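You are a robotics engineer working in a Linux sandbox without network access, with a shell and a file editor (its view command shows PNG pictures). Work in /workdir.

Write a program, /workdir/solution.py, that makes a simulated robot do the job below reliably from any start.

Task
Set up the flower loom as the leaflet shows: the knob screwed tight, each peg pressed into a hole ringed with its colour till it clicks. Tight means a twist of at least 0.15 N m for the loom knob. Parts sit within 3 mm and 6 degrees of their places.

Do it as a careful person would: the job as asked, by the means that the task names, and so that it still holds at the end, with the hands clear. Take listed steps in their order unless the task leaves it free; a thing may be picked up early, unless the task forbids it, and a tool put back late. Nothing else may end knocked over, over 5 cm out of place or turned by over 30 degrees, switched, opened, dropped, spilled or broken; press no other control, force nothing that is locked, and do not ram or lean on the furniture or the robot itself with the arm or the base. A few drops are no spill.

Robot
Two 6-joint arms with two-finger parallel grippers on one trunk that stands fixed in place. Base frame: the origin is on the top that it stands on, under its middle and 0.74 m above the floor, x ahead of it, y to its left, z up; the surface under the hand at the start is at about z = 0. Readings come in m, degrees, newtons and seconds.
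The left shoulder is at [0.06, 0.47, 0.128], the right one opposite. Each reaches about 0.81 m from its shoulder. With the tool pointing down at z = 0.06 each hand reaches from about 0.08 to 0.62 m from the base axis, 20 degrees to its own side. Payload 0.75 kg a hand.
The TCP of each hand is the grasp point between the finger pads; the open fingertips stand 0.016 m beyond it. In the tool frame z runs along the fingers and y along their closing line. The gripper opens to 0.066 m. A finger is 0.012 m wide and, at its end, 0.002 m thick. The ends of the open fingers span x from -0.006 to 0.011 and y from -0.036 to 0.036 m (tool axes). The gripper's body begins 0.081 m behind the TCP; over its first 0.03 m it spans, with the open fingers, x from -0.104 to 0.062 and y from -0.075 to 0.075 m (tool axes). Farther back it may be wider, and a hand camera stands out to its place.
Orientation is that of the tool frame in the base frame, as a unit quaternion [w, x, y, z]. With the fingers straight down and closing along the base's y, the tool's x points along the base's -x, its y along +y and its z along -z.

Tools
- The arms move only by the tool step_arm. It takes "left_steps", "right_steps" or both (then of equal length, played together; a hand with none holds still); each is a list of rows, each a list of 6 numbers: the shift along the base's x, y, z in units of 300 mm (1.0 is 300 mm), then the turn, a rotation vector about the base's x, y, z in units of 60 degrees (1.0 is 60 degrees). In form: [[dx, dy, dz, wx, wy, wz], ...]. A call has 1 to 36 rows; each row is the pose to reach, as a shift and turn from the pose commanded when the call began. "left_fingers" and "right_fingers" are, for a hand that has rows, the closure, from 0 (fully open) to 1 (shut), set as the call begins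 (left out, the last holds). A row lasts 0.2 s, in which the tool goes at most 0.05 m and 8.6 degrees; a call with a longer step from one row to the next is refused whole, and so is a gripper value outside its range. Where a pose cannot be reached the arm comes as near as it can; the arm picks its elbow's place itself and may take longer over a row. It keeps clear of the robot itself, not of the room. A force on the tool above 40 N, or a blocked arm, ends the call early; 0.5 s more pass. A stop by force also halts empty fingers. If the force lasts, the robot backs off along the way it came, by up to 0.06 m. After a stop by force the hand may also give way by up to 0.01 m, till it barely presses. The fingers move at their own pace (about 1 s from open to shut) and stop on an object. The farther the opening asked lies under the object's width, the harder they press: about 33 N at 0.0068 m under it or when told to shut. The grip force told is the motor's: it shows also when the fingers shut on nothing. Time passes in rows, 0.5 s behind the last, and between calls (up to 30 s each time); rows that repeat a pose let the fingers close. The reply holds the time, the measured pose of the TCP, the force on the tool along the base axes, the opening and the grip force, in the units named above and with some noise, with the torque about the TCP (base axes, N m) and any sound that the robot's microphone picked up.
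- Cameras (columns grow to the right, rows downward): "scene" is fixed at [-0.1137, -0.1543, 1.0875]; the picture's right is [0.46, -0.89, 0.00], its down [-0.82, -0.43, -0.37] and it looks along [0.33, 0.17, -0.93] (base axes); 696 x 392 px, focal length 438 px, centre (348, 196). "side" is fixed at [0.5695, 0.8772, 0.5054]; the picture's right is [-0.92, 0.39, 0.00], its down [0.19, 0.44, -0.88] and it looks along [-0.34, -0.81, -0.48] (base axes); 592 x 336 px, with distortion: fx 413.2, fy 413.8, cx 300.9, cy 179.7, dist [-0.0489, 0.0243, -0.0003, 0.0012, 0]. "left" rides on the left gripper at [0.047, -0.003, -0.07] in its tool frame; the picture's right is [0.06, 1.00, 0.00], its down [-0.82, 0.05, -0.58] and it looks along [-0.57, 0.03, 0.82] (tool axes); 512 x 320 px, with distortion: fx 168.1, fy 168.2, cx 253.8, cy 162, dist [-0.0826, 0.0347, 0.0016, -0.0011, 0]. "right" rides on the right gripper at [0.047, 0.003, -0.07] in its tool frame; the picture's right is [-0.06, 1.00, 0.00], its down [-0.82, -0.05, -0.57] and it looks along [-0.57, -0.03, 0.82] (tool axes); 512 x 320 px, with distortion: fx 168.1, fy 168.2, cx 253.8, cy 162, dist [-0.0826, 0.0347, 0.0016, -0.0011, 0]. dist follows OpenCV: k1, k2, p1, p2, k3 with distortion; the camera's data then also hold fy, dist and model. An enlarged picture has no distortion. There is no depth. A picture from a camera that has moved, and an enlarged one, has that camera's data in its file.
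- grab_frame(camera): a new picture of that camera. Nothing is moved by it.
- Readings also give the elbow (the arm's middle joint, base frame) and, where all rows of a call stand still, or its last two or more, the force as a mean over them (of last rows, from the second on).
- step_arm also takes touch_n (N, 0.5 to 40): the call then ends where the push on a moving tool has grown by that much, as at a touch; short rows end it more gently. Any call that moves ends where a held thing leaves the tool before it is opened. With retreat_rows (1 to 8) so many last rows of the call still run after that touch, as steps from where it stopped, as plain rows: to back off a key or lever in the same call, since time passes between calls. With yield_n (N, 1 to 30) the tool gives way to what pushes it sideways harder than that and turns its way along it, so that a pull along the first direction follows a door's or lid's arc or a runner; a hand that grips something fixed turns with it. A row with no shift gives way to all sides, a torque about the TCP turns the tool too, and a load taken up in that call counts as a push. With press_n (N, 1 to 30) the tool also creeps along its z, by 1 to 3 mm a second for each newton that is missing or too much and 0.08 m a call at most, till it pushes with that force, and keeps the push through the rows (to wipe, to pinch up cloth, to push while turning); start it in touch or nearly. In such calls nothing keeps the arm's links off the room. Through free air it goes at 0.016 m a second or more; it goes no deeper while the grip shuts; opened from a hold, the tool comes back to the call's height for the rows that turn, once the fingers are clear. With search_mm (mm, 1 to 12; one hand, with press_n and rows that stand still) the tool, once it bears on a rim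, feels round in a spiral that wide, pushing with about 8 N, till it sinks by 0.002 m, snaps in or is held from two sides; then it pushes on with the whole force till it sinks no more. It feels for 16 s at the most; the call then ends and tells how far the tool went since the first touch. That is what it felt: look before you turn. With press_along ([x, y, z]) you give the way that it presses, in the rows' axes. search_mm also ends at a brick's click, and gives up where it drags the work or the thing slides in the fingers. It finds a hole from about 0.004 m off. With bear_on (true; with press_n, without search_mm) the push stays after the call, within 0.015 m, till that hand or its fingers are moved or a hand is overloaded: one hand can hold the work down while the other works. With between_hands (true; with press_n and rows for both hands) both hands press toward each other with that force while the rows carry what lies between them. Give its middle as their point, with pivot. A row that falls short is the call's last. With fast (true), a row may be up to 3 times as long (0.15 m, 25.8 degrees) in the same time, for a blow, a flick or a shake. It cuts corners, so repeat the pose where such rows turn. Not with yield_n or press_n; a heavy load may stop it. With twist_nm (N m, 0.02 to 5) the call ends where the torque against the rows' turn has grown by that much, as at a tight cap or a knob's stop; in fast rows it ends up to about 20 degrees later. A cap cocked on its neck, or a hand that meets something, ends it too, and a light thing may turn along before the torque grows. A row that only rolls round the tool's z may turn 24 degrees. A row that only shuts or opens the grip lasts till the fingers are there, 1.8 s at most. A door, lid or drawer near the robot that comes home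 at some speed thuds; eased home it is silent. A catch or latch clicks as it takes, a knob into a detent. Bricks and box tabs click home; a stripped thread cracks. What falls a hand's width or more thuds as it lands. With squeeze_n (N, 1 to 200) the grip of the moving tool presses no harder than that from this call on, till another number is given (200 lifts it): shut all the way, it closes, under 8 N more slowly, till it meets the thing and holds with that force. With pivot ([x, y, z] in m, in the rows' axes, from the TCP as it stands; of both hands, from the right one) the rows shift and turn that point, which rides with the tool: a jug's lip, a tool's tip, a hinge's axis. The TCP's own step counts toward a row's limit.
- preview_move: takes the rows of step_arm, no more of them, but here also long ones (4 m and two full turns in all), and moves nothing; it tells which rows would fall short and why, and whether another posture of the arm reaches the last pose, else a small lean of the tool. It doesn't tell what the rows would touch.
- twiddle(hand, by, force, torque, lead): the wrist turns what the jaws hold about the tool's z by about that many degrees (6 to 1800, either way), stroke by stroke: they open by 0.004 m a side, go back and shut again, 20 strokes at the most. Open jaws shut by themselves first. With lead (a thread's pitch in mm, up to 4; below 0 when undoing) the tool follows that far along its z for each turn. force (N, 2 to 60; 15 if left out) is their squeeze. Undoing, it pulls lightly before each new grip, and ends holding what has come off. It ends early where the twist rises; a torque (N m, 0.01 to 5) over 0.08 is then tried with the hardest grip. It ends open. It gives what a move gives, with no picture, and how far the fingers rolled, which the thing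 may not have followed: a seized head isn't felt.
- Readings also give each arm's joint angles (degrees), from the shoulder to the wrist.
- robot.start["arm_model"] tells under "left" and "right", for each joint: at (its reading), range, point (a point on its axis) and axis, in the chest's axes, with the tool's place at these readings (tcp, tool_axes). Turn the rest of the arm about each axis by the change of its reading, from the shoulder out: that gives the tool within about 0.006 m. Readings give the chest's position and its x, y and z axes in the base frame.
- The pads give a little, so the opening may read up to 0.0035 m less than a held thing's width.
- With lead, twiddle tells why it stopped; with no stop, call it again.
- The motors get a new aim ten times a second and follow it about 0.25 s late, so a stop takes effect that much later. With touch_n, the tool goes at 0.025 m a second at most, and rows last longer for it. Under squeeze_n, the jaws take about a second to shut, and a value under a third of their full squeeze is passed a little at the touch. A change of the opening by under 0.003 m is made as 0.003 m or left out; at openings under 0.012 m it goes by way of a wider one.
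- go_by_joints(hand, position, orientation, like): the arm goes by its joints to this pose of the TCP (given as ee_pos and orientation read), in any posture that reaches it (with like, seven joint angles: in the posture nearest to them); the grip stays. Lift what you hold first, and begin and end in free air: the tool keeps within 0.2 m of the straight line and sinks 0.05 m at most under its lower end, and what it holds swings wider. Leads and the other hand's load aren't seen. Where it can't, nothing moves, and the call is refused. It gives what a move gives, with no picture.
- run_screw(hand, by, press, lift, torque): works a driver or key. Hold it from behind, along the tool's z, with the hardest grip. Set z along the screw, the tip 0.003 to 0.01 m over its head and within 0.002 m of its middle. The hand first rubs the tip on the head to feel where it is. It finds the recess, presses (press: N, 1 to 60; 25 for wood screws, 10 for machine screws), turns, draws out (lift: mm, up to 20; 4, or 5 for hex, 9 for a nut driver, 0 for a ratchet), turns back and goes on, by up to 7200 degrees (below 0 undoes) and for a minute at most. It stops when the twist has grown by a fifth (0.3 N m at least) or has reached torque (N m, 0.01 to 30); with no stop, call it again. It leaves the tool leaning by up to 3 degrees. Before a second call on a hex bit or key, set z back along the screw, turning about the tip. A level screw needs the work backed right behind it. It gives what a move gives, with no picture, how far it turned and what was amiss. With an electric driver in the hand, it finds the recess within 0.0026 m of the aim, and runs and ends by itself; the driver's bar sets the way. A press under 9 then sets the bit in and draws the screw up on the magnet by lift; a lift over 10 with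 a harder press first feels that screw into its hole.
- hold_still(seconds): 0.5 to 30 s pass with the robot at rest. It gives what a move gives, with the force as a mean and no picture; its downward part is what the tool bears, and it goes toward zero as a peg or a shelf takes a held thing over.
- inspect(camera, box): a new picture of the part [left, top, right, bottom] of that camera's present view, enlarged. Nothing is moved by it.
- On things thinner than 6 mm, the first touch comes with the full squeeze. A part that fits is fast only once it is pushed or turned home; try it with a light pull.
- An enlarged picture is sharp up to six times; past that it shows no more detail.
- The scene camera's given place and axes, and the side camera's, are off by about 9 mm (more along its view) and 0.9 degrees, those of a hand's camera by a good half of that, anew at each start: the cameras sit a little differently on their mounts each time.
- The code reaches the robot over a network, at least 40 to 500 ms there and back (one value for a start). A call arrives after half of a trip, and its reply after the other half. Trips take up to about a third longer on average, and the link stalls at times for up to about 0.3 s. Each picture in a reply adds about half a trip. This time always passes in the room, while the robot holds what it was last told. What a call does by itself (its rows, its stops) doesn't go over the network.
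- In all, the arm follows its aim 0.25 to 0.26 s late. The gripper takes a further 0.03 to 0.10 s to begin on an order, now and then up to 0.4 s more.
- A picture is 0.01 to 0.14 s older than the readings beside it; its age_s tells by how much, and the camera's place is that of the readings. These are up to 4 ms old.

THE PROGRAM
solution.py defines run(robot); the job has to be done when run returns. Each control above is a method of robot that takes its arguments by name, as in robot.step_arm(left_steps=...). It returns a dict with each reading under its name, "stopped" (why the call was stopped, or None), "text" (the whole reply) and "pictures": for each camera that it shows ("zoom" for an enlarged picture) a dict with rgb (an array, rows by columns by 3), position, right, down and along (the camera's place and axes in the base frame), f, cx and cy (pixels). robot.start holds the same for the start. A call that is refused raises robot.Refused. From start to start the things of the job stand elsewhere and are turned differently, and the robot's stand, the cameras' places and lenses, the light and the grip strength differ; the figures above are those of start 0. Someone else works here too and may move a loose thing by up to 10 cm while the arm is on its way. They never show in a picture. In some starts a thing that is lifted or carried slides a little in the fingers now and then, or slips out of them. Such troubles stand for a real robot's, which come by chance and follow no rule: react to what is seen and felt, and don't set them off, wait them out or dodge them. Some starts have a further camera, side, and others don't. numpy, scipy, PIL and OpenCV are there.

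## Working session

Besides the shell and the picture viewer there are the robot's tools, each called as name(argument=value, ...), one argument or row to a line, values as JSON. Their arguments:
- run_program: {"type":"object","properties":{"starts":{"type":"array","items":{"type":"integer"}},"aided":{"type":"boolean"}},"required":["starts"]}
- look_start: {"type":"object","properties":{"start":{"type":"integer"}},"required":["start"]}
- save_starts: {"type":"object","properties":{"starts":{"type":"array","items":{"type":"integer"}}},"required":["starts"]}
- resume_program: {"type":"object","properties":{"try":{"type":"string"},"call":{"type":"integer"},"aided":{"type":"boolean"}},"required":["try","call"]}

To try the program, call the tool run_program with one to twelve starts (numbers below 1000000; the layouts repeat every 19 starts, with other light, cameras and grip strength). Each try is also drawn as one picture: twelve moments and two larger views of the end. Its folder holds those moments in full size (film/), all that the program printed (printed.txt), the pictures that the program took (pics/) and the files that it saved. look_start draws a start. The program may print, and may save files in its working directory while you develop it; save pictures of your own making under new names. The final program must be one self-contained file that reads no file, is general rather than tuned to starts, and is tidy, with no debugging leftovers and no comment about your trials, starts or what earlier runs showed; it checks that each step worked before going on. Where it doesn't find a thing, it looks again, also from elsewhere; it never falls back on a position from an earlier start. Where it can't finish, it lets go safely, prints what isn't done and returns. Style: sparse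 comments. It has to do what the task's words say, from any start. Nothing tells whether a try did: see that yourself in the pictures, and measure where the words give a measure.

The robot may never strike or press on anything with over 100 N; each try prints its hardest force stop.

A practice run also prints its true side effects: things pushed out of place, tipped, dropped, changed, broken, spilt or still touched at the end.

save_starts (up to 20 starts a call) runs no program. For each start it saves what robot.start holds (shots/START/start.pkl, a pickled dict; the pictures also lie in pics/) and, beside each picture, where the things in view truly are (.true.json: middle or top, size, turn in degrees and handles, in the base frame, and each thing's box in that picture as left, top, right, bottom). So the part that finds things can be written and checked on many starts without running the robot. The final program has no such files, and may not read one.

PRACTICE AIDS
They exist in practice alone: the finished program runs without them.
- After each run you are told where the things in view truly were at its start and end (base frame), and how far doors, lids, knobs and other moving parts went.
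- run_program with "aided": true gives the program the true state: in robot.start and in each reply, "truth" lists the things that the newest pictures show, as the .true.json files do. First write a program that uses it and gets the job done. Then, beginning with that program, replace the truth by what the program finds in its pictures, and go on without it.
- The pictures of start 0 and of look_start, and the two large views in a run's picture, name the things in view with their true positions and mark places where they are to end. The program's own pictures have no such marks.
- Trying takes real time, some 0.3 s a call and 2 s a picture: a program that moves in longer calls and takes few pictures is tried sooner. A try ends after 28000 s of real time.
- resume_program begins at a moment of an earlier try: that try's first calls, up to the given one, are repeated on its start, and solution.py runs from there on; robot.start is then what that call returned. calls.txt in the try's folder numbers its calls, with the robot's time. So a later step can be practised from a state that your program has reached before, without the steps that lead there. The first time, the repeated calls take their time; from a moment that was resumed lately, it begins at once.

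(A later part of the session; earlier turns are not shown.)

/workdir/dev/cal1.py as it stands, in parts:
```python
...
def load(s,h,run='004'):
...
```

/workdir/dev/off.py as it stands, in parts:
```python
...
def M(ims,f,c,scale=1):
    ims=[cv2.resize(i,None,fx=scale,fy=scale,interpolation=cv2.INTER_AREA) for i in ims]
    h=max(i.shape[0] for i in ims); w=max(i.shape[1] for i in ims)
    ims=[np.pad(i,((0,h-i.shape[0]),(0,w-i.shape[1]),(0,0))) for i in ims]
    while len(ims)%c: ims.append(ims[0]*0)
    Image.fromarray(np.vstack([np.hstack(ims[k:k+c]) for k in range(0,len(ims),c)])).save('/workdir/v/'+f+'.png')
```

View /workdir/v/a.png

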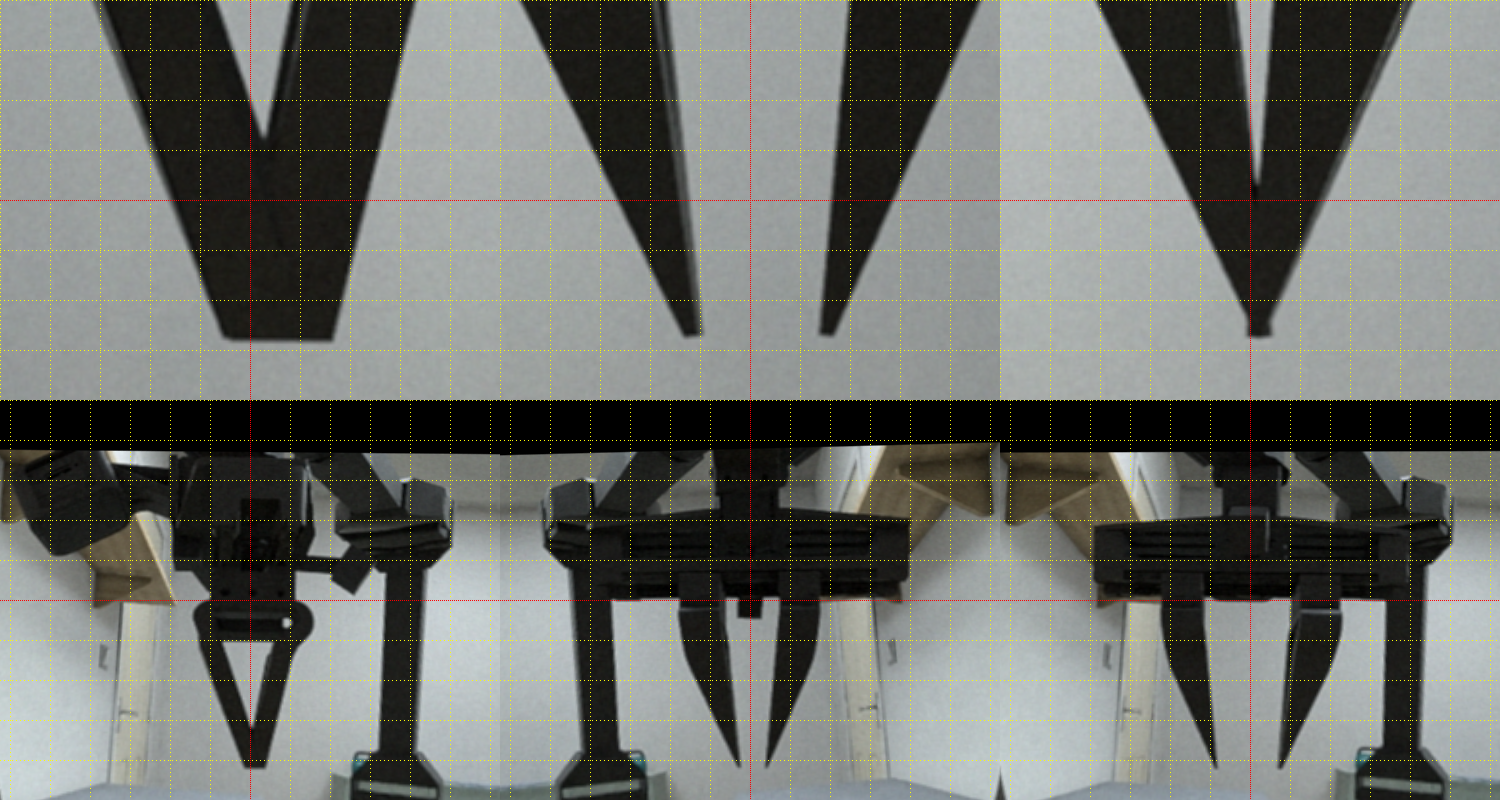

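```bash
cd /workdir && ls -la . src dev runs v | head -120 && cat build.sh && cat src/*.py
```

```text
.:
total 60
drwxr-xr-x  9 agent agent  4096 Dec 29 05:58 .
drwxr-xr-x 22 root  root   4096 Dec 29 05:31 ..
-rwxr-xr-x  1 agent agent   212 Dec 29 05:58 build.sh
drwxr-xr-x  3 agent agent  4096 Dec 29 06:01 dev
-rw-r--r--  1 agent agent   665 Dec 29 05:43 mont.py
drwxr-xr-x  2 agent agent  4096 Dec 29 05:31 pics
drwxr-xr-x 10 agent agent  4096 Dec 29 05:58 runs
drwxr-xr-x 21 agent agent  4096 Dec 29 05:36 shots
-rw-r--r--  1 agent agent 16081 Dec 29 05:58 solution.py
drwxr-xr-x  2 agent agent  4096 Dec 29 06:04 src
drwxr-xr-x  3 agent agent  4096 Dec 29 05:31 start0
drwxr-xr-x  2 agent agent  4096 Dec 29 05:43 v

dev:
total 48
drwxr-xr-x 3 agent agent 4096 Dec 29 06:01 .
drwxr-xr-x 9 agent agent 4096 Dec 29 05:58 ..
drwxr-xr-x 2 agent agent 4096 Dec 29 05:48 __pycache__
-rw-r--r-- 1 agent agent 3661 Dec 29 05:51 cal1.py
-rw-r--r-- 1 agent agent  440 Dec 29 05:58 dbg.py
-rw-r--r-- 1 agent agent 2974 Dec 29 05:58 e1.py
-rw-r--r-- 1 agent agent  390 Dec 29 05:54 fr1.py
-rw-r--r-- 1 agent agent 1651 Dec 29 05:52 geo1.py
-rw-r--r-- 1 agent agent 2241 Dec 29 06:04 geo2.py
-rw-r--r-- 1 agent agent 2989 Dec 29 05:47 k0.py
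-rw-r--r-- 1 agent agent  868 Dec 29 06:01 off.py
-rw-r--r-- 1 agent agent 1003 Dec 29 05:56 ortho.py

runs:
total 40
drwxr-xr-x 10 agent agent 4096 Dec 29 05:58 .
drwxr-xr-x  9 agent agent 4096 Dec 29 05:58 ..
drwxr-xr-x  4 agent agent 4096 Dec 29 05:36 002_start0
drwxr-xr-x  4 agent agent 4096 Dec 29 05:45 003_start0
drwxr-xr-x  4 agent agent 4096 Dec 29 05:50 004_start0
drwxr-xr-x  4 agent agent 4096 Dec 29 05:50 004_start4
drwxr-xr-x  4 agent agent 4096 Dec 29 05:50 004_start9
drwxr-xr-x  4 agent agent 4096 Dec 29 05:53 005_start0
drwxr-xr-x  4 agent agent 4096 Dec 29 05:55 006_start0
drwxr-xr-x  4 agent agent 4096 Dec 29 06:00 007_start0

src:
total 28
drwxr-xr-x 2 agent agent 4096 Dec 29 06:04 .
drwxr-xr-x 9 agent agent 4096 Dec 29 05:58 ..
-rw-r--r-- 1 agent agent 2063 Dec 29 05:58 a_base.py
-rw-r--r-- 1 agent agent 3043 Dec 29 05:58 b_view.py
-rw-r--r-- 1 agent agent 2281 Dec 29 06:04 c_parts.py
-rw-r--r-- 1 agent agent 7561 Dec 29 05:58 d_arm.py

v:
total 5876
drwxr-xr-x 2 agent agent    4096 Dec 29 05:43 .
drwxr-xr-x 9 agent agent    4096 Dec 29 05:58 ..
-rw-r--r-- 1 agent agent 1078088 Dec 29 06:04 a.png
-rw-r--r-- 1 agent agent 2485577 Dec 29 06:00 b.png
-rw-r--r-- 1 agent agent 2437981 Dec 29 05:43 c.png
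#!/bin/bash
# build.sh [dev files...]
cd /workdir; cat src/*.py > solution.py
for f in "$@"; do cat dev/$f.py >> solution.py; done
python3 -c "import ast;ast.parse(open('solution.py').read())"; wc -l solution.py
"""Assembles the flower loom: ring, disc and knob, then the pegs colour by colour."""
import itertools

import cv2
import numpy as np
from scipy import ndimage
from scipy.optimize import least_squares

MM = 1e-3
DEG = np.pi / 180
UP = np.array([0., 0., 1.])
DOWN = np.diag([-1., 1., -1.])


class Failed(Exception):
    pass


# ---------------------------------------------------------------- geometry

def unit(v):
    return np.asarray(v, float) / np.linalg.norm(v)


def rot(v):
    return cv2.Rodrigues(np.asarray(v, float))[0]


def rotvec(R):
    return cv2.Rodrigues(np.ascontiguousarray(R[:3, :3], float))[0].ravel()


def pose(R=np.eye(3), p=(0, 0, 0)):
    T = np.eye(4)
    T[:3, :3], T[:3, 3] = R, p
    return T


def flat(x, y, z, yaw):
    return pose(rot(UP * yaw), (x, y, z))


def inv(T):
    return pose(T[:3, :3].T, -T[:3, :3].T @ T[:3, 3])


def apply(T, points):
    return np.asarray(points) @ T[:3, :3].T + T[:3, 3]


def shifted(T, d):
    return pose(T[:3, :3], T[:3, 3] + d)


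def nudged(T, x):
    return pose(rot(x[3:6]) @ T[:3, :3], T[:3, 3] + x[:3])


def difference(A, B):
    return np.r_[A[:3, 3] - B[:3, 3], rotvec(A[:3, :3] @ B[:3, :3].T)]


def axes(x, z):
    z = unit(z)
    y = unit(np.cross(z, x))
    return np.c_[np.cross(y, z), y, z]


def yaw_of(T):
    return np.arctan2(T[1, 0], T[0, 0])


def tilt_of(T):
    return np.arccos(np.clip(T[2, 2], -1, 1))


def wrap(angle, period=2 * np.pi):
    return (angle + period / 2) % period - period / 2


def polar(radius, angles, z=0.):
    angles = np.asarray(angles, float)
    return np.stack([radius * np.cos(angles), radius * np.sin(angles), np.full_like(angles, z)], -1)


def dist(a, b):
    return np.linalg.norm(np.asarray(a) - b, axis=-1)


def quaternion_matrix(q):
    w, x, y, z = unit(q)
    return np.array([[1 - 2 * (y * y + z * z), 2 * (x * y - w * z), 2 * (x * z + w * y)],
                     [2 * (x * y + w * z), 1 - 2 * (x * x + z * z), 2 * (y * z - w * x)],
                     [2 * (x * z - w * y), 2 * (y * z + w * x), 1 - 2 * (x * x + y * y)]])


# ---------------------------------------------------------------- pictures

def camera_pose(picture):
    return pose(axes(picture['right'], picture['along']), picture['position'])


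class View:
    """An undistorted picture with the pose of its camera."""

    def __init__(self, picture, T, arm=None, q=None):
        self.rgb, self.f, self.T, self.arm, self.q = picture['rgb'], picture['f'], T, arm, q
        self.centre = np.array([picture['cx'], picture['cy']])
        self.size = np.array(self.rgb.shape[1::-1])
        self._scores = None

    def project(self, points):
        c = apply(inv(self.T), points)
        return c[..., :2] / np.maximum(c[..., 2:], 1e-3) * self.f + self.centre

    def shows(self, points, margin=0):
        px = self.project(points)
        return ((px >= margin) & (px <= self.size - 1 - margin)).all(-1)

    def rays(self, px):
        n = (np.asarray(px, float) - self.centre) / self.f
        d = np.concatenate([n, np.ones_like(n[..., :1])], -1) @ self.T[:3, :3].T
        return d / np.linalg.norm(d, axis=-1, keepdims=True)

    def on_plane(self, px, z):
        d = self.rays(px)
        return self.T[:3, 3] + d * (z - self.T[2, 3]) / np.minimum(d[..., 2:], -1e-3)

    def scale(self, point):
        """Pixels per metre at a point."""
        return self.f / max(apply(inv(self.T), point)[2], 1e-3)

    def score(self, colour):
        """Above 1 where a pixel has that colour, whatever its brightness."""
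        if self._scores is None:
            smooth = cv2.GaussianBlur(self.rgb.astype(np.float32), (0, 0), .7)
            log = np.log(smooth + 4)
            u, v = log[..., 0] - log[..., 1], log[..., 2] - log[..., 1]
            light = smooth.max(-1)
            lit = np.clip(light / 30, 0, 1)
            self._scores = dict(
                purple=np.minimum(v / .25, (u + .1) / .1) * lit, red=(u + .6 * v) / .5 * lit,
                teal=-u / .4 * lit, yellow=(-v - .7 * np.maximum(u, 0)) / .55 * lit,
                wood=u / .1, u=u, v=v, light=light)
        return self._scores[colour]

    def sample(self, image, px):
        return ndimage.map_coordinates(image, [px[..., 1], px[..., 0]], order=1, mode='nearest')

    def mask(self, colour):
        return (self.score(colour) > 1).astype(np.uint8)

    def rims(self, colour):
        """Middles and diameters, in pixels, of the whole coloured rims round holes."""
        contours, tree = cv2.findContours(self.mask(colour), cv2.RETR_CCOMP, cv2.CHAIN_APPROX_NONE)
        found = []
        for i, contour in enumerate(contours):
            px = contour[:, 0]
            if tree[0, i, 3] >= 0 or tree[0, i, 2] < 0 or len(px) < 16:
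                continue
            if px.min() < 1 or (px > self.size - 2).any():
                continue
            middle, (minor, major), _ = cv2.fitEllipse(contour)
            if minor > .35 * major and abs(cv2.contourArea(contour) / (np.pi * minor * major / 4) - 1) < .035:
                found.append((*middle, major))
        return np.array(found).reshape(-1, 3)


# ---------------------------------------------------------------- the parts

RIM = 8.6 * MM


class Wheel:
    """The ring or the disc. Its frame lies in its top face, with x through a hole of the first colour."""

    def __init__(self, name, colours, circle, radius):
        self.name, self.colours, self.circle, self.radius = name, colours, circle, radius
        self.holes = polar(circle, np.arange(8) * np.pi / 4)

    def match(self, view, z, yaw=0.):
        """The wheel's pose, taken as level at height z, and its rims as (hole numbers, pixels)."""
        rims = np.array([(k, *r) for k, colour in enumerate(self.colours) for r in view.rims(colour)]).reshape(-1, 4)
        places = view.on_plane(rims[:, 1:3], z)
        sizes = np.array([r[3] / view.scale(p) / (2 * RIM) for r, p in zip(rims, places)])
        keep = (sizes > .7) & (sizes < 1.8)
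        kind, px, xy = rims[keep, 0].astype(int), rims[keep, 1:3], places[keep] @ [1, 1j, 0]
        model = self.holes @ [1, 1j, 0]
        best = (2, None, None)
        for i, j in itertools.combinations(range(len(xy)), 2):
            for k in range(kind[j], 8, 2):
                if k == kind[i]:
                    continue
                turn = (xy[j] - xy[i]) / (model[k] - model[kind[i]])
                if abs(abs(turn) - 1) > .15:
                    continue
                gaps = np.abs(xy[:, None] - xy[i] - turn * (model - model[kind[i]]))
                gaps[kind[:, None] != np.arange(8) % 2] = 1
                misses = gaps.min(1) / (.15 * self.circle)
                quality = np.clip(1 - misses ** 2, 0, 1).sum()
                if quality > best[0] + 1e-6:
                    best = (quality, misses < 1, gaps.argmin(1))
        if best[0] < 2.5:
            return None
        xy, px, index = xy[best[1]], px[best[1]], best[2][best[1]]
        turn = np.angle(np.vdot(model[index] - model[index].mean(), xy - xy.mean()))
        middle = xy.mean() - np.exp(1j * turn) * model[index].mean()
        quarters = int(np.round(wrap(turn - yaw) / (np.pi / 2)))
        return flat(middle.real, middle.imag, z, turn - quarters * np.pi / 2), (index + 2 * quarters) % 8, px


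RING = Wheel('ring', ('teal', 'yellow'), 75 * MM, 88 * MM)
DISC = Wheel('disc', ('purple', 'red'), 43 * MM, 56 * MM)


# ---------------------------------------------------------------- arms

JOINTS = [0, 1, 3, 4, 5, 6]
OPEN = 66 * MM


class Arm:
    """Poses and `q` are calibrated ones; `aim` is the command, in the motors' own angles."""

    SAG = np.array([0, 0, .9, 0, -.4, 0]) * DEG
    PLAY = np.array([.17, .6, .25, .15, .15, .2]) * DEG

    def __init__(self, robot, name):
        self.robot, self.name = robot, name
        start, model = robot.start, robot.start['arm_model'][name]
        chest = np.array(start['chest position'])
        self.zero = np.radians(model['at'])[JOINTS]
        self.limits = np.radians(model['range'])[JOINTS]
        self.points = np.array(model['point'])[JOINTS] + chest
        self.axes = np.array([unit(model['axis'][j]) for j in JOINTS])
        x, _, z = model['tool_axes']
        self.home = pose(axes(x, z), model['tcp'] + chest)
        self.shoulder = self.points[1]
        self.side = np.sign(self.shoulder[1])
        self.lens = start['pictures'][name]
        self.given_mount = inv(self.home) @ camera_pose(self.lens)
        self.mount = self.given_mount.copy()
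        self.offset = np.zeros(6)
        self.aim = self.zero.copy()
        self.slack = np.zeros(6)
        self.lag = self.SAG.copy()
        self.read(start)

    def chain(self, q):
        T, points, spin = np.eye(4), [], []
        for p, a, angle in zip(self.points, self.axes, q - self.zero):
            points.append(T[:3, :3] @ p + T[:3, 3])
            spin.append(T[:3, :3] @ a)
            R = rot(a * angle)
            T = T @ pose(R, p - R @ p)
        return T @ self.home, np.array(points), np.array(spin)

    def fk(self, q):
        return self.chain(q)[0]

    def jacobian(self, q):
        T, points, spin = self.chain(q)
        return T, np.vstack([np.cross(spin, T[:3, 3] - points).T, spin.T])

    def ik(self, T, seed=None, margin=7 * DEG):
        q = self.seed(T) if seed is None else seed.copy()
        for _ in range(40):
            F, J = self.jacobian(q)
            e = difference(T, F)
            if np.abs(e).max() < 2e-5:
                if seed is None:
                    q[5] = wrap(q[5])
                inside = (q > self.limits[:, 0] + margin) & (q < self.limits[:, 1] - margin)
                return q if inside.all() else None
            step = np.linalg.solve(J.T @ J + 1e-5 * np.eye(6), J.T @ e)
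            q += step * min(1, .4 / np.abs(step).max())
        return None

    def seed(self, T):
        """A posture facing the pose with the wrist bent down and rolled to suit."""
        wrist = T[:3, 3] - .2 * T[:3, 2] - self.shoulder
        now = self.points[4] - self.shoulder
        turn = wrap(np.arctan2(wrist[1], wrist[0]) - np.arctan2(now[1], now[0]))
        q = np.array([self.zero[0] + turn * self.axes[0, 2], 5 * DEG, 95 * DEG, 0, 70 * DEG, 0])
        F, _, spin = self.chain(q)
        q[5] = np.arctan2(np.cross(F[:3, 0], T[:3, 0]) @ spin[5], F[:3, 0] @ T[:3, 0])
        return q

    def refined(self, q, T):
        """Joint readings sharpened by a pose reading."""
        F, J = self.jacobian(q)
        weight = 1 / np.r_[[.12 * MM] * 3, [.06 * DEG] * 3]
        A = np.vstack([J * weight[:, None], np.eye(6) / (.06 * DEG)])
        return q + np.linalg.lstsq(A, np.r_[difference(T, F) * weight, np.zeros(6)], rcond=None)[0]

    def read(self, reply):
        get = lambda key: reply[f'{self.name}_{key}']
        T = pose(quaternion_matrix(get('orientation')), get('ee_pos'))
        self.motors = self.refined(np.radians(get('joint angles'))[JOINTS], T)
        self.width, self.force = get('gripper_width'), np.array(get('ft_force'))
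        self.reply = reply

    @property
    def q(self):
        return self.motors + self.offset

    @property
    def T(self):
        return self.fk(self.q)

    @property
    def goal(self):
        """The posture in which the present command should leave a free arm."""
        return self.aim + self.lag + self.offset

    def play(self, aims, opening=None, **options):
        if opening is not None:
            options[f'{self.name}_fingers'] = float(np.clip(1 - opening / OPEN, 0, 1))
        for k in range(0, len(aims), 36):
            part, before, motors = aims[k:k + 36], self.fk(self.aim), self.motors
            rows = [(difference(self.fk(q), before) / np.repeat([.3, 60 * DEG], 3)).tolist() for q in part]
            self.read(self.robot.step_arm(**{f'{self.name}_steps': rows}, **options))
            self.slack = np.clip(self.slack + part[-1] - self.aim - (self.motors - motors), -self.PLAY, self.PLAY)
            self.aim = part[-1].copy()
        return self.reply

    def follow(self, postures, speed=.2, rest=2, **options):
        """Runs through postures with a soft start and end."""
        path = np.array([self.goal, *postures])
        fine = np.concatenate([np.linspace(a, b, 8, endpoint=False) for a, b in zip(path, path[1:])] + [path[-1:]])
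        poses = [self.fk(q) for q in fine]
        steps = np.array([difference(b, a) for a, b in zip(poses, poses[1:])])
        turn_rate = min(36, 12 + 150 * speed) * DEG
        seconds = np.maximum(dist(steps[:, :3], 0) / speed, dist(steps[:, 3:], 0) / turn_rate)
        clock = np.r_[0, np.cumsum(np.maximum(seconds, np.abs(np.diff(fine, axis=0)).max(1) / (50 * DEG)) + 1e-9)]
        n = int(np.ceil(clock[-1] / .2))
        pace = np.ones(1) if n < 2 else np.r_[.5, np.ones(n - 1), .5]
        ticks = np.cumsum(pace) / pace.sum() * clock[-1]
        aims = np.array([np.interp(ticks, clock, column) for column in fine.T]).T - self.lag - self.offset
        return self.play([*aims, *[aims[-1]] * rest], **options)

    def straight(self, T, q=None):
        q = self.goal if q is None else q
        start, postures = self.fk(q), []
        d = difference(T, start)
        n = int(max(dist(d[:3], 0) / .03, dist(d[3:], 0) / (10 * DEG))) + 1
        for k in range(1, n + 1):
            q = self.ik(nudged(start, d * k / n), q, margin=DEG)
            if q is None:
                return None
            postures.append(q)
        return postures

    def line(self, T, speed=.1, **options):
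        postures = self.straight(T)
        if postures is None:
            raise Failed(f'the {self.name} hand cannot reach {np.round(T[:3, 3], 3)}')
        return self.follow(postures, speed, **options)

    def fingers(self, opening, **options):
        rows = 2 + int(5 * abs(opening - self.width) / OPEN)
        return self.play([self.aim] * rows, opening, **options)

    def look(self, point=None, radius=None):
        """An enlarged picture of a ball of that radius, or the whole view."""
        size = np.array(self.lens['rgb'].shape[1::-1], float)
        middle, half = size / 2, size / 2
        if point is not None:
            c = apply(inv(self.T @ self.mount), point)
            depth = max(c[2], .02)
            n = c[:2] / depth
            k1, k2 = self.lens.get('dist', [0, 0])[:2]
            middle = n * (1 + k1 * (n @ n) + k2 * (n @ n) ** 2) * self.lens['f'] + [self.lens['cx'], self.lens['cy']]
            half = size / size[1] * np.clip(radius / depth * self.lens['f'] * (1 + n @ n / 2), size[1] / 12, size[1] / 2)
            middle = np.clip(middle, half, size - half)
        box = np.round(np.r_[middle - half, middle + half]).astype(int).tolist()
        picture = self.robot.inspect(camera=self.name, box=box)['pictures']['zoom']
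        self.motors = self.refined(self.motors, camera_pose(picture) @ inv(self.given_mount))
        return View(picture, self.T @ self.mount, self, self.motors.copy())
```

```bash
cd /workdir && cat dev/dbg.py dev/e1.py dev/off.py dev/geo2.py
```

```text
import pickle, time, os, json
from PIL import Image
np.set_printoptions(suppress=True, linewidth=200, precision=1)
_LOG = None
def log(*a):
    global _LOG
    if _LOG is None: _LOG = open('log.txt', 'w')
    print(*a, file=_LOG, flush=True)
def dump(name, obj):
    pickle.dump(obj, open(name + '.pkl', 'wb'))
def vdump(v):
    return dict(rgb=v.rgb, f=v.f, cx=v.centre[0], cy=v.centre[1], T=v.T, q=v.q, arm=v.arm.name if v.arm else None)
def aim_pose(arm, target, R, d, ahead=12):
    ray = R @ np.array([-np.sin(ahead*DEG), 0, np.cos(ahead*DEG)])
    return pose(R, target - ray*d - R @ arm.mount[:3, 3])
def run(robot):
    s = robot.start; A = {h: Arm(robot, h) for h in ('left', 'right')}
    tr = {t['name']: np.array(t['centre']) for t in s['truth']}
    out = []
    def shot(a, tag, c, yaw, tilt, d, rad, ahead=12):
        T = aim_pose(a, c, rot([*(np.array(tilt)*DEG), 0]) @ rot(UP*yaw*DEG) @ DOWN, d, ahead); q = a.ik(T)
        if q is None: log('no ik', tag, yaw, tilt); return
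        a.follow([q], rest=4); v = a.look(c, rad); out.append((tag, vdump(v)))
        log(tag, a.name, (a.T[:3,3]-T[:3,3])*1e3, np.degrees(a.q-q), a.reply['t'], a.reply['stopped'])
    L, R = A['left'], A['right']
    for a, tag, c, rad in ((L, 'ring', tr['loom ring']+[0,0,.007], .11), (R, 'disc', tr['loom disc']+[0,0,-.001], .08)):
        a.follow([a.ik(pose(DOWN, [.3, .3*a.side, .22]))])
        for k, yaw in enumerate(np.linspace(-100, 100, 11)):
            t = polar(22, k*2.4)[:2]
            shot(a, tag, c, yaw - 30*a.side, t, .2 if k % 2 else .28, rad)
        a.follow([a.ik(pose(DOWN, [.3, .3*a.side, .22]))])
    R.follow([R.ik(pose(DOWN, [.25, -.42, .2]))])
    b = tr['loom base']
    for yaw, t in ((-90, (-20, 0)), (0, (0, 0)), (60, (0, -25)), (-60, (25, 0))): shot(L, 'base', b, yaw, t, .3, .15)
    for yaw, t in ((-90, (-35, 0)), (0, (0, -35))): shot(L, 'stud', b+[0,0,.012], yaw, t, .15, .03)
    shot(L, 'disc', tr['loom disc'], -90, (-35, 0), .3, .07)
    L.follow([L.ik(pose(DOWN, [.25, .3, .2]))])
    for yaw, t in ((0, (0, 0)), (-90, (-20, 0)), (20, (0, -30))): shot(L, 'rack', np.array([.265, .31, .018]), yaw, t, .22, .11)
    for yaw, t in ((-82, (-10, 0)), (8, (0, -10)), (-40, (0, 0))): shot(L, 'peg', np.array([.139, .202, .006]), yaw, t, .13, .028)
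    L.follow([L.ik(pose(DOWN, [.25, .3, .2]))])
    for yaw, t in ((0, (0, 0)), (0, (0, -35)), (90, (35, 0))): shot(R, 'knob', tr['loom knob'], yaw, t, .15, .025)
    for yaw, t in ((0, (0, -35)), (90, (35, 0))): shot(R, 'disc', tr['loom disc'], yaw, t, .18, .065)
    R.follow([R.ik(pose(DOWN, [.25, -.3, .2]))])
    R.follow([R.ik(pose(rot([0, -60*DEG, 0]) @ DOWN, [.4, -.35, .25]))], rest=4); out.append(('room', vdump(R.look())))
    R.follow([R.ik(pose(rot([0, -60*DEG, 0]) @ DOWN, [.4, -.25, .15]))], rest=4); out.append(('room', vdump(R.look())))
    # the left hand seen by the right camera
    R.follow([R.ik(pose(rot([40*DEG, 0, 0]) @ rot(UP*90*DEG) @ DOWN, [.25, -.09, .16]))], rest=4)
    for yaw, w in ((0, .012), (-90, .012), (-90, 0), (90, .03)):
        L.follow([L.ik(pose(rot(UP*yaw*DEG) @ DOWN, [.25, .1, .18]))], rest=4, opening=w)
        for rad, dz in ((.035, .01), (.13, .06)):
            out.append(('hand', dict(vdump(R.look(L.T[:3, 3]+[0,0,dz], rad)), other=L.motors.copy(), w=L.width)))
        out.append(('self', dict(vdump(L.look(L.T[:3, 3], .03)), w=L.width)))
    dump('e1', dict(out=out, start=s))
import sys,glob,pickle,types
src=''.join(open(f).read() for f in sorted(glob.glob('/workdir/src/*.py')))
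exec(compile(src,'/workdir/solution.py','exec'),globals())
from PIL import Image
np.set_printoptions(suppress=True,linewidth=200,precision=2)
def arms_of(start):
    r=types.SimpleNamespace(start=start); return {h:Arm(r,h) for h in('left','right')}
def vload(d,A=None):
    a=A[d['arm']] if A and d['arm'] else None
    return View(d,d['T'],a,d['q'])
def M(ims,f,c,scale=1):
    ims=[cv2.resize(i,None,fx=scale,fy=scale,interpolation=cv2.INTER_AREA) for i in ims]
    h=max(i.shape[0] for i in ims); w=max(i.shape[1] for i in ims)
    ims=[np.pad(i,((0,h-i.shape[0]),(0,w-i.shape[1]),(0,0))) for i in ims]
    while len(ims)%c: ims.append(ims[0]*0)
    Image.fromarray(np.vstack([np.hstack(ims[k:k+c]) for k in range(0,len(ims),c)])).save('/workdir/v/'+f+'.png')
from off import *
D=pickle.load(open('/workdir/runs/007_start0/e1.pkl','rb')); A=arms_of(D['start'])
V=[(t,vload(d,A),d) for t,d in D['out']]
parts={'ring':(('teal','yellow'),.075,[.418,.292,171*DEG]),'disc':(('purple','red'),.043,[.4,-.213,(-15+22.5)*DEG])}
obs=[]
for t,v,d in V:
    if t not in parts: continue
    cols,r,(x,y,yaw)=parts[t]
    m=(RING if t=='ring' else DISC).match(v,.02,yaw)
    if __name__=='__main__': print(t,m and (m[0][:2,3].round(3).tolist(),round(np.degrees(yaw_of(m[0]))),len(m[1])),end='; ')
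    if m: obs.append((t,v,m[2],m[1]))
def setp(x):
    for i,a in enumerate(A.values()):
        a.offset=x[12*i:12*i+6]; a.mount=a.given_mount@pose(rot(x[12*i+9:12*i+12]),x[12*i+6:12*i+9])
def res(x):
    setp(x); out=[]
    for t,v,px,k in obs:
        cols,r,g=parts[t]; y=np.array(g)+(x[24:27] if t=='ring' else x[27:30])
        if t=='disc': r+=x[30]
        v.T=v.arm.fk(v.q+v.arm.offset)@v.arm.mount
        P=apply(flat(y[0],y[1],.02,y[2]),polar(r,k*np.pi/4)); out.append(((v.project(P)-px)/v.scale(P[0])*1e3).ravel())
    return np.r_[np.concatenate(out),.2*x/np.r_[np.tile([.05]*6+[.006]*3+[.006]*3,2),[.02,.02,.1]*2,.01]]
r=least_squares(res,np.zeros(31),loss='soft_l1',f_scale=.3); x=r.x; setp(x)
for t,v,d in V: v.T=v.arm.fk(v.q+v.arm.offset)@v.arm.mount
if __name__=='__main__':
    print(len(obs),np.sqrt(np.mean(r.fun[:-31]**2)))
    for i in (0,1): print(np.degrees(x[12*i:12*i+6]),x[12*i+6:12*i+9]*1e3,np.degrees(x[12*i+9:12*i+12]))
    print(x[24:]*1e3)
    def rect(v,o,ex,ey,W,H,s,grid=10):
        i,j=np.meshgrid(np.arange(W)-W/2,np.arange(H)-H/2); P=np.array(o)+i[...,None]*ex*s*MM-j[...,None]*ey*s*MM
        m=v.project(P).astype('f4'); im=cv2.remap(v.rgb,m[...,0],m[...,1],cv2.INTER_LINEAR)
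        g=int(grid/s); im[H//2%g::g,::4]=(255,255,0); im[::4,W//2%g::g]=(255,255,0); im[H//2,::2]=(255,0,0); im[::2,W//2]=(255,0,0); return im
    ims=[]
    H=[(v,d) for t,v,d in V if t=='hand']; L=A['left']
    for k,pl in((0,0),(2,1),(4,1),(1,0),(3,1),(7,1)):
        v,d=H[k]; T=L.fk(d['other']+L.offset); print(d['w'],apply(inv(T),v.T[:3,3]))
        ims.append(rect(v,T[:3,3]-T[:3,2]*(0 if k%2==0 else .07),T[:3,pl],-T[:3,2],500,400,.1 if k%2==0 else .5,5 if k%2==0 else 20))
    M(ims,'a',3)
```

```bash
cd /workdir && ls runs/007_start0 shots/0 shots/0/pics start0 && python3 - <<'E'
import pickle,json
s=pickle.load(open('shots/0/start.pkl','rb'))
print(s.keys())
print(json.dumps(s['arm_model']['left'])[:1500])
print({k:(v if k!='rgb' else v.shape) for k,v in s['pictures']['scene'].items()})
E
cat shots/0/pics/*scene.true.json | head -c 1500
```

```text
runs/007_start0:
calls.txt
e1.pkl
film
film.png
log.txt
pics
printed.txt
solution.py

shots/0:
pics
start.pkl

shots/0/pics:
000_left.json
000_left.png
000_left.true.json
000_right.json
000_right.png
000_right.true.json
000_scene.json
000_scene.png
000_scene.true.json
000_side.json
000_side.png
000_side.true.json

start0:
pics
dict_keys(['stopped', 'text', 't', 'left_ee_pos', 'left_orientation', 'left_ft_force', 'left_ft_torque', 'left_gripper_width', 'left_finger_force', 'left_joint angles', 'left_elbow', 'right_ee_pos', 'right_orientation', 'right_ft_force', 'right_ft_torque', 'right_gripper_width', 'right_finger_force', 'right_joint angles', 'right_elbow', 'chest position', 'chest axes', 'pictures', 'arm_model'])
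{"at": [50.23, 6.79, 0.0, 77.57, 0.13, 96.42, 49.99], "range": [[-175.0, 175.0], [-104.0, 70.0], [0.0, 0.0], [2.0, 178.0], [-175.0, 175.0], [-105.0, 126.0], [-175.0, 175.0]], "point": [[0.06, 0.47, -0.048], [0.06, 0.47, 0.0], [0.06, 0.47, 0.0], [0.1205, 0.3973, 0.2909], [0.2478, 0.2443, 0.3106], [0.3115, 0.1678, 0.3204], [0.3104, 0.1687, 0.2156]], "axis": [[0.0, 0.0, -1.0], [0.7687, 0.6396, 0.0], [0.0, 0.0, 0.0], [0.7687, 0.6396, 0.0], [-0.6365, 0.7649, -0.0983], [0.7688, 0.6395, -0.0023], [0.0105, -0.009, 0.9999]], "slides": [false, false, false, false, false, false, false], "tcp": [0.3094, 0.1696, 0.1207], "tool_axes": [[-0.9999, 0.0036, 0.0098], [0.0037, 1.0, 0.009], [-0.0097, 0.009, -0.9999]]}
{'position': array([-0.1137, -0.1543,  1.0875]), 'right': array([ 0.4627, -0.8865,  0.    ]), 'down': array([-0.824 , -0.4301, -0.3688]), 'along': array([ 0.3269,  0.1706, -0.9295]), 'f': 437.8, 'cx': 348.0, 'cy': 196.0, 'age_s': 0.041, 'rgb': (392, 696, 3)}
{"time_s": 0.0, "things": [{"name": "loom base", "centre": [0.306, 0.009, 0.035], "size": [0.196, 0.196, 0.07], "yaw": -107.0, "tilt": 0, "foot_top_z": [0.0, 0.07], "box": [322, 141, 426, 239]}, {"name": "loom ring", "centre": [0.418, 0.292, 0.013], "size": [0.176, 0.176, 0.014], "yaw": 171.0, "tilt": 0, "foot_top_z": [0.006, 0.02], "box": [272, 93, 334, 142]}, {"name": "loom disc", "centre": [0.4, -0.213, 0.021], "size": [0.112, 0.112, 0.03], "yaw": -15.0, "tilt": 0, "foot_top_z": [0.006, 0.036], "box": [443, 176, 486, 217]}, {"name": "loom knob", "centre": [0.462, -0.316, 0.016], "size": [0.028, 0.028, 0.02], "yaw": 44.0, "tilt": 0, "foot_top_z": [0.006, 0.026], "box": [510, 188, 517, 197]}, {"name": "loom peg", "centre": [0.174, -0.169, 0.006], "size": [0.012, 0.012, 0.048], "yaw": 8.0, "tilt": 90, "foot_top_z": [0.0, 0.012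], "box": [408, 255, 416, 273]}, {"name": "loom peg", "centre": [0.428, 0.431, 0.01], "size": [0.012, 0.012, 0.048], "yaw": -56.0, "tilt": 101, "foot_top_z": [-0.003, 0.022], "box": [261, 85, 266, 98]}, {"name": "loom peg", "centre": [0.13, 0.282, 0.006], "size": [0.012, 0.012, 0.048], "yaw": -138.0, "tilt": 90, "foot_top_z": [0.0, 0.012], "box": [248, 190, 254, 207]}, {"name": "loom peg", "centre": [0.377, -0.304, 0.012], "size": [0.012, 0.012, 0.048], "yaw": -106.0, "tilt": 90, "foot_top_z": [0.005, 0.019], "box": [487, 218, 495, 227]}, {"name": "loom peg", "centre": [0.375, 0.434, 0.009], "size": [0.012, 0.012, 0.048], "yaw": 58.0, "tilt": 78, "foot_t
```

View /workdir/start0/pics/000_scene.png

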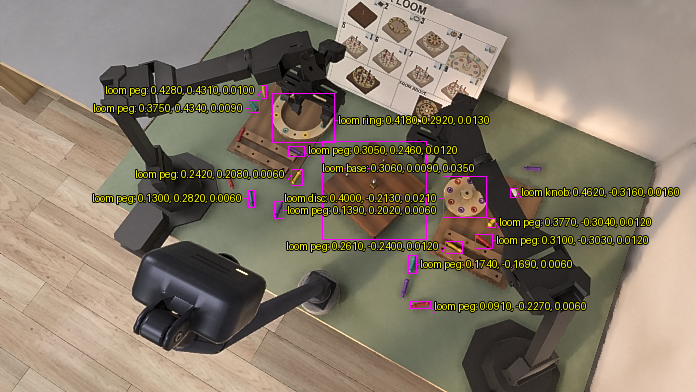

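```bash
cd /workdir/dev && cat > m1.py <<'E'
from geo2 import *
print([(i,t) for i,(t,v,d) in enumerate(V) if t not in('ring',)])
M([v.rgb for t,v,d in V if t in('base','stud','rack','peg')],'a',3)
M([v.rgb for t,v,d in V if t in('knob','room')]+[v.rgb for t,v,d in V if t=='disc'][-3:],'b',3)
E
python3 m1.py
```

```text
[(10, 'disc'), (11, 'disc'), (12, 'disc'), (13, 'disc'), (14, 'disc'), (15, 'disc'), (16, 'disc'), (17, 'disc'), (18, 'disc'), (19, 'disc'), (20, 'base'), (21, 'base'), (22, 'stud'), (23, 'stud'), (24, 'disc'), (25, 'rack'), (26, 'rack'), (27, 'rack'), (28, 'peg'), (29, 'peg'), (30, 'peg'), (31, 'knob'), (32, 'knob'), (33, 'knob'), (34, 'disc'), (35, 'disc'), (36, 'room'), (37, 'room'), (38, 'hand'), (39, 'hand'), (40, 'self'), (41, 'hand'), (42, 'hand'), (43, 'self'), (44, 'hand'), (45, 'hand'), (46, 'self'), (47, 'hand'), (48, 'hand'), (49, 'self')]
```

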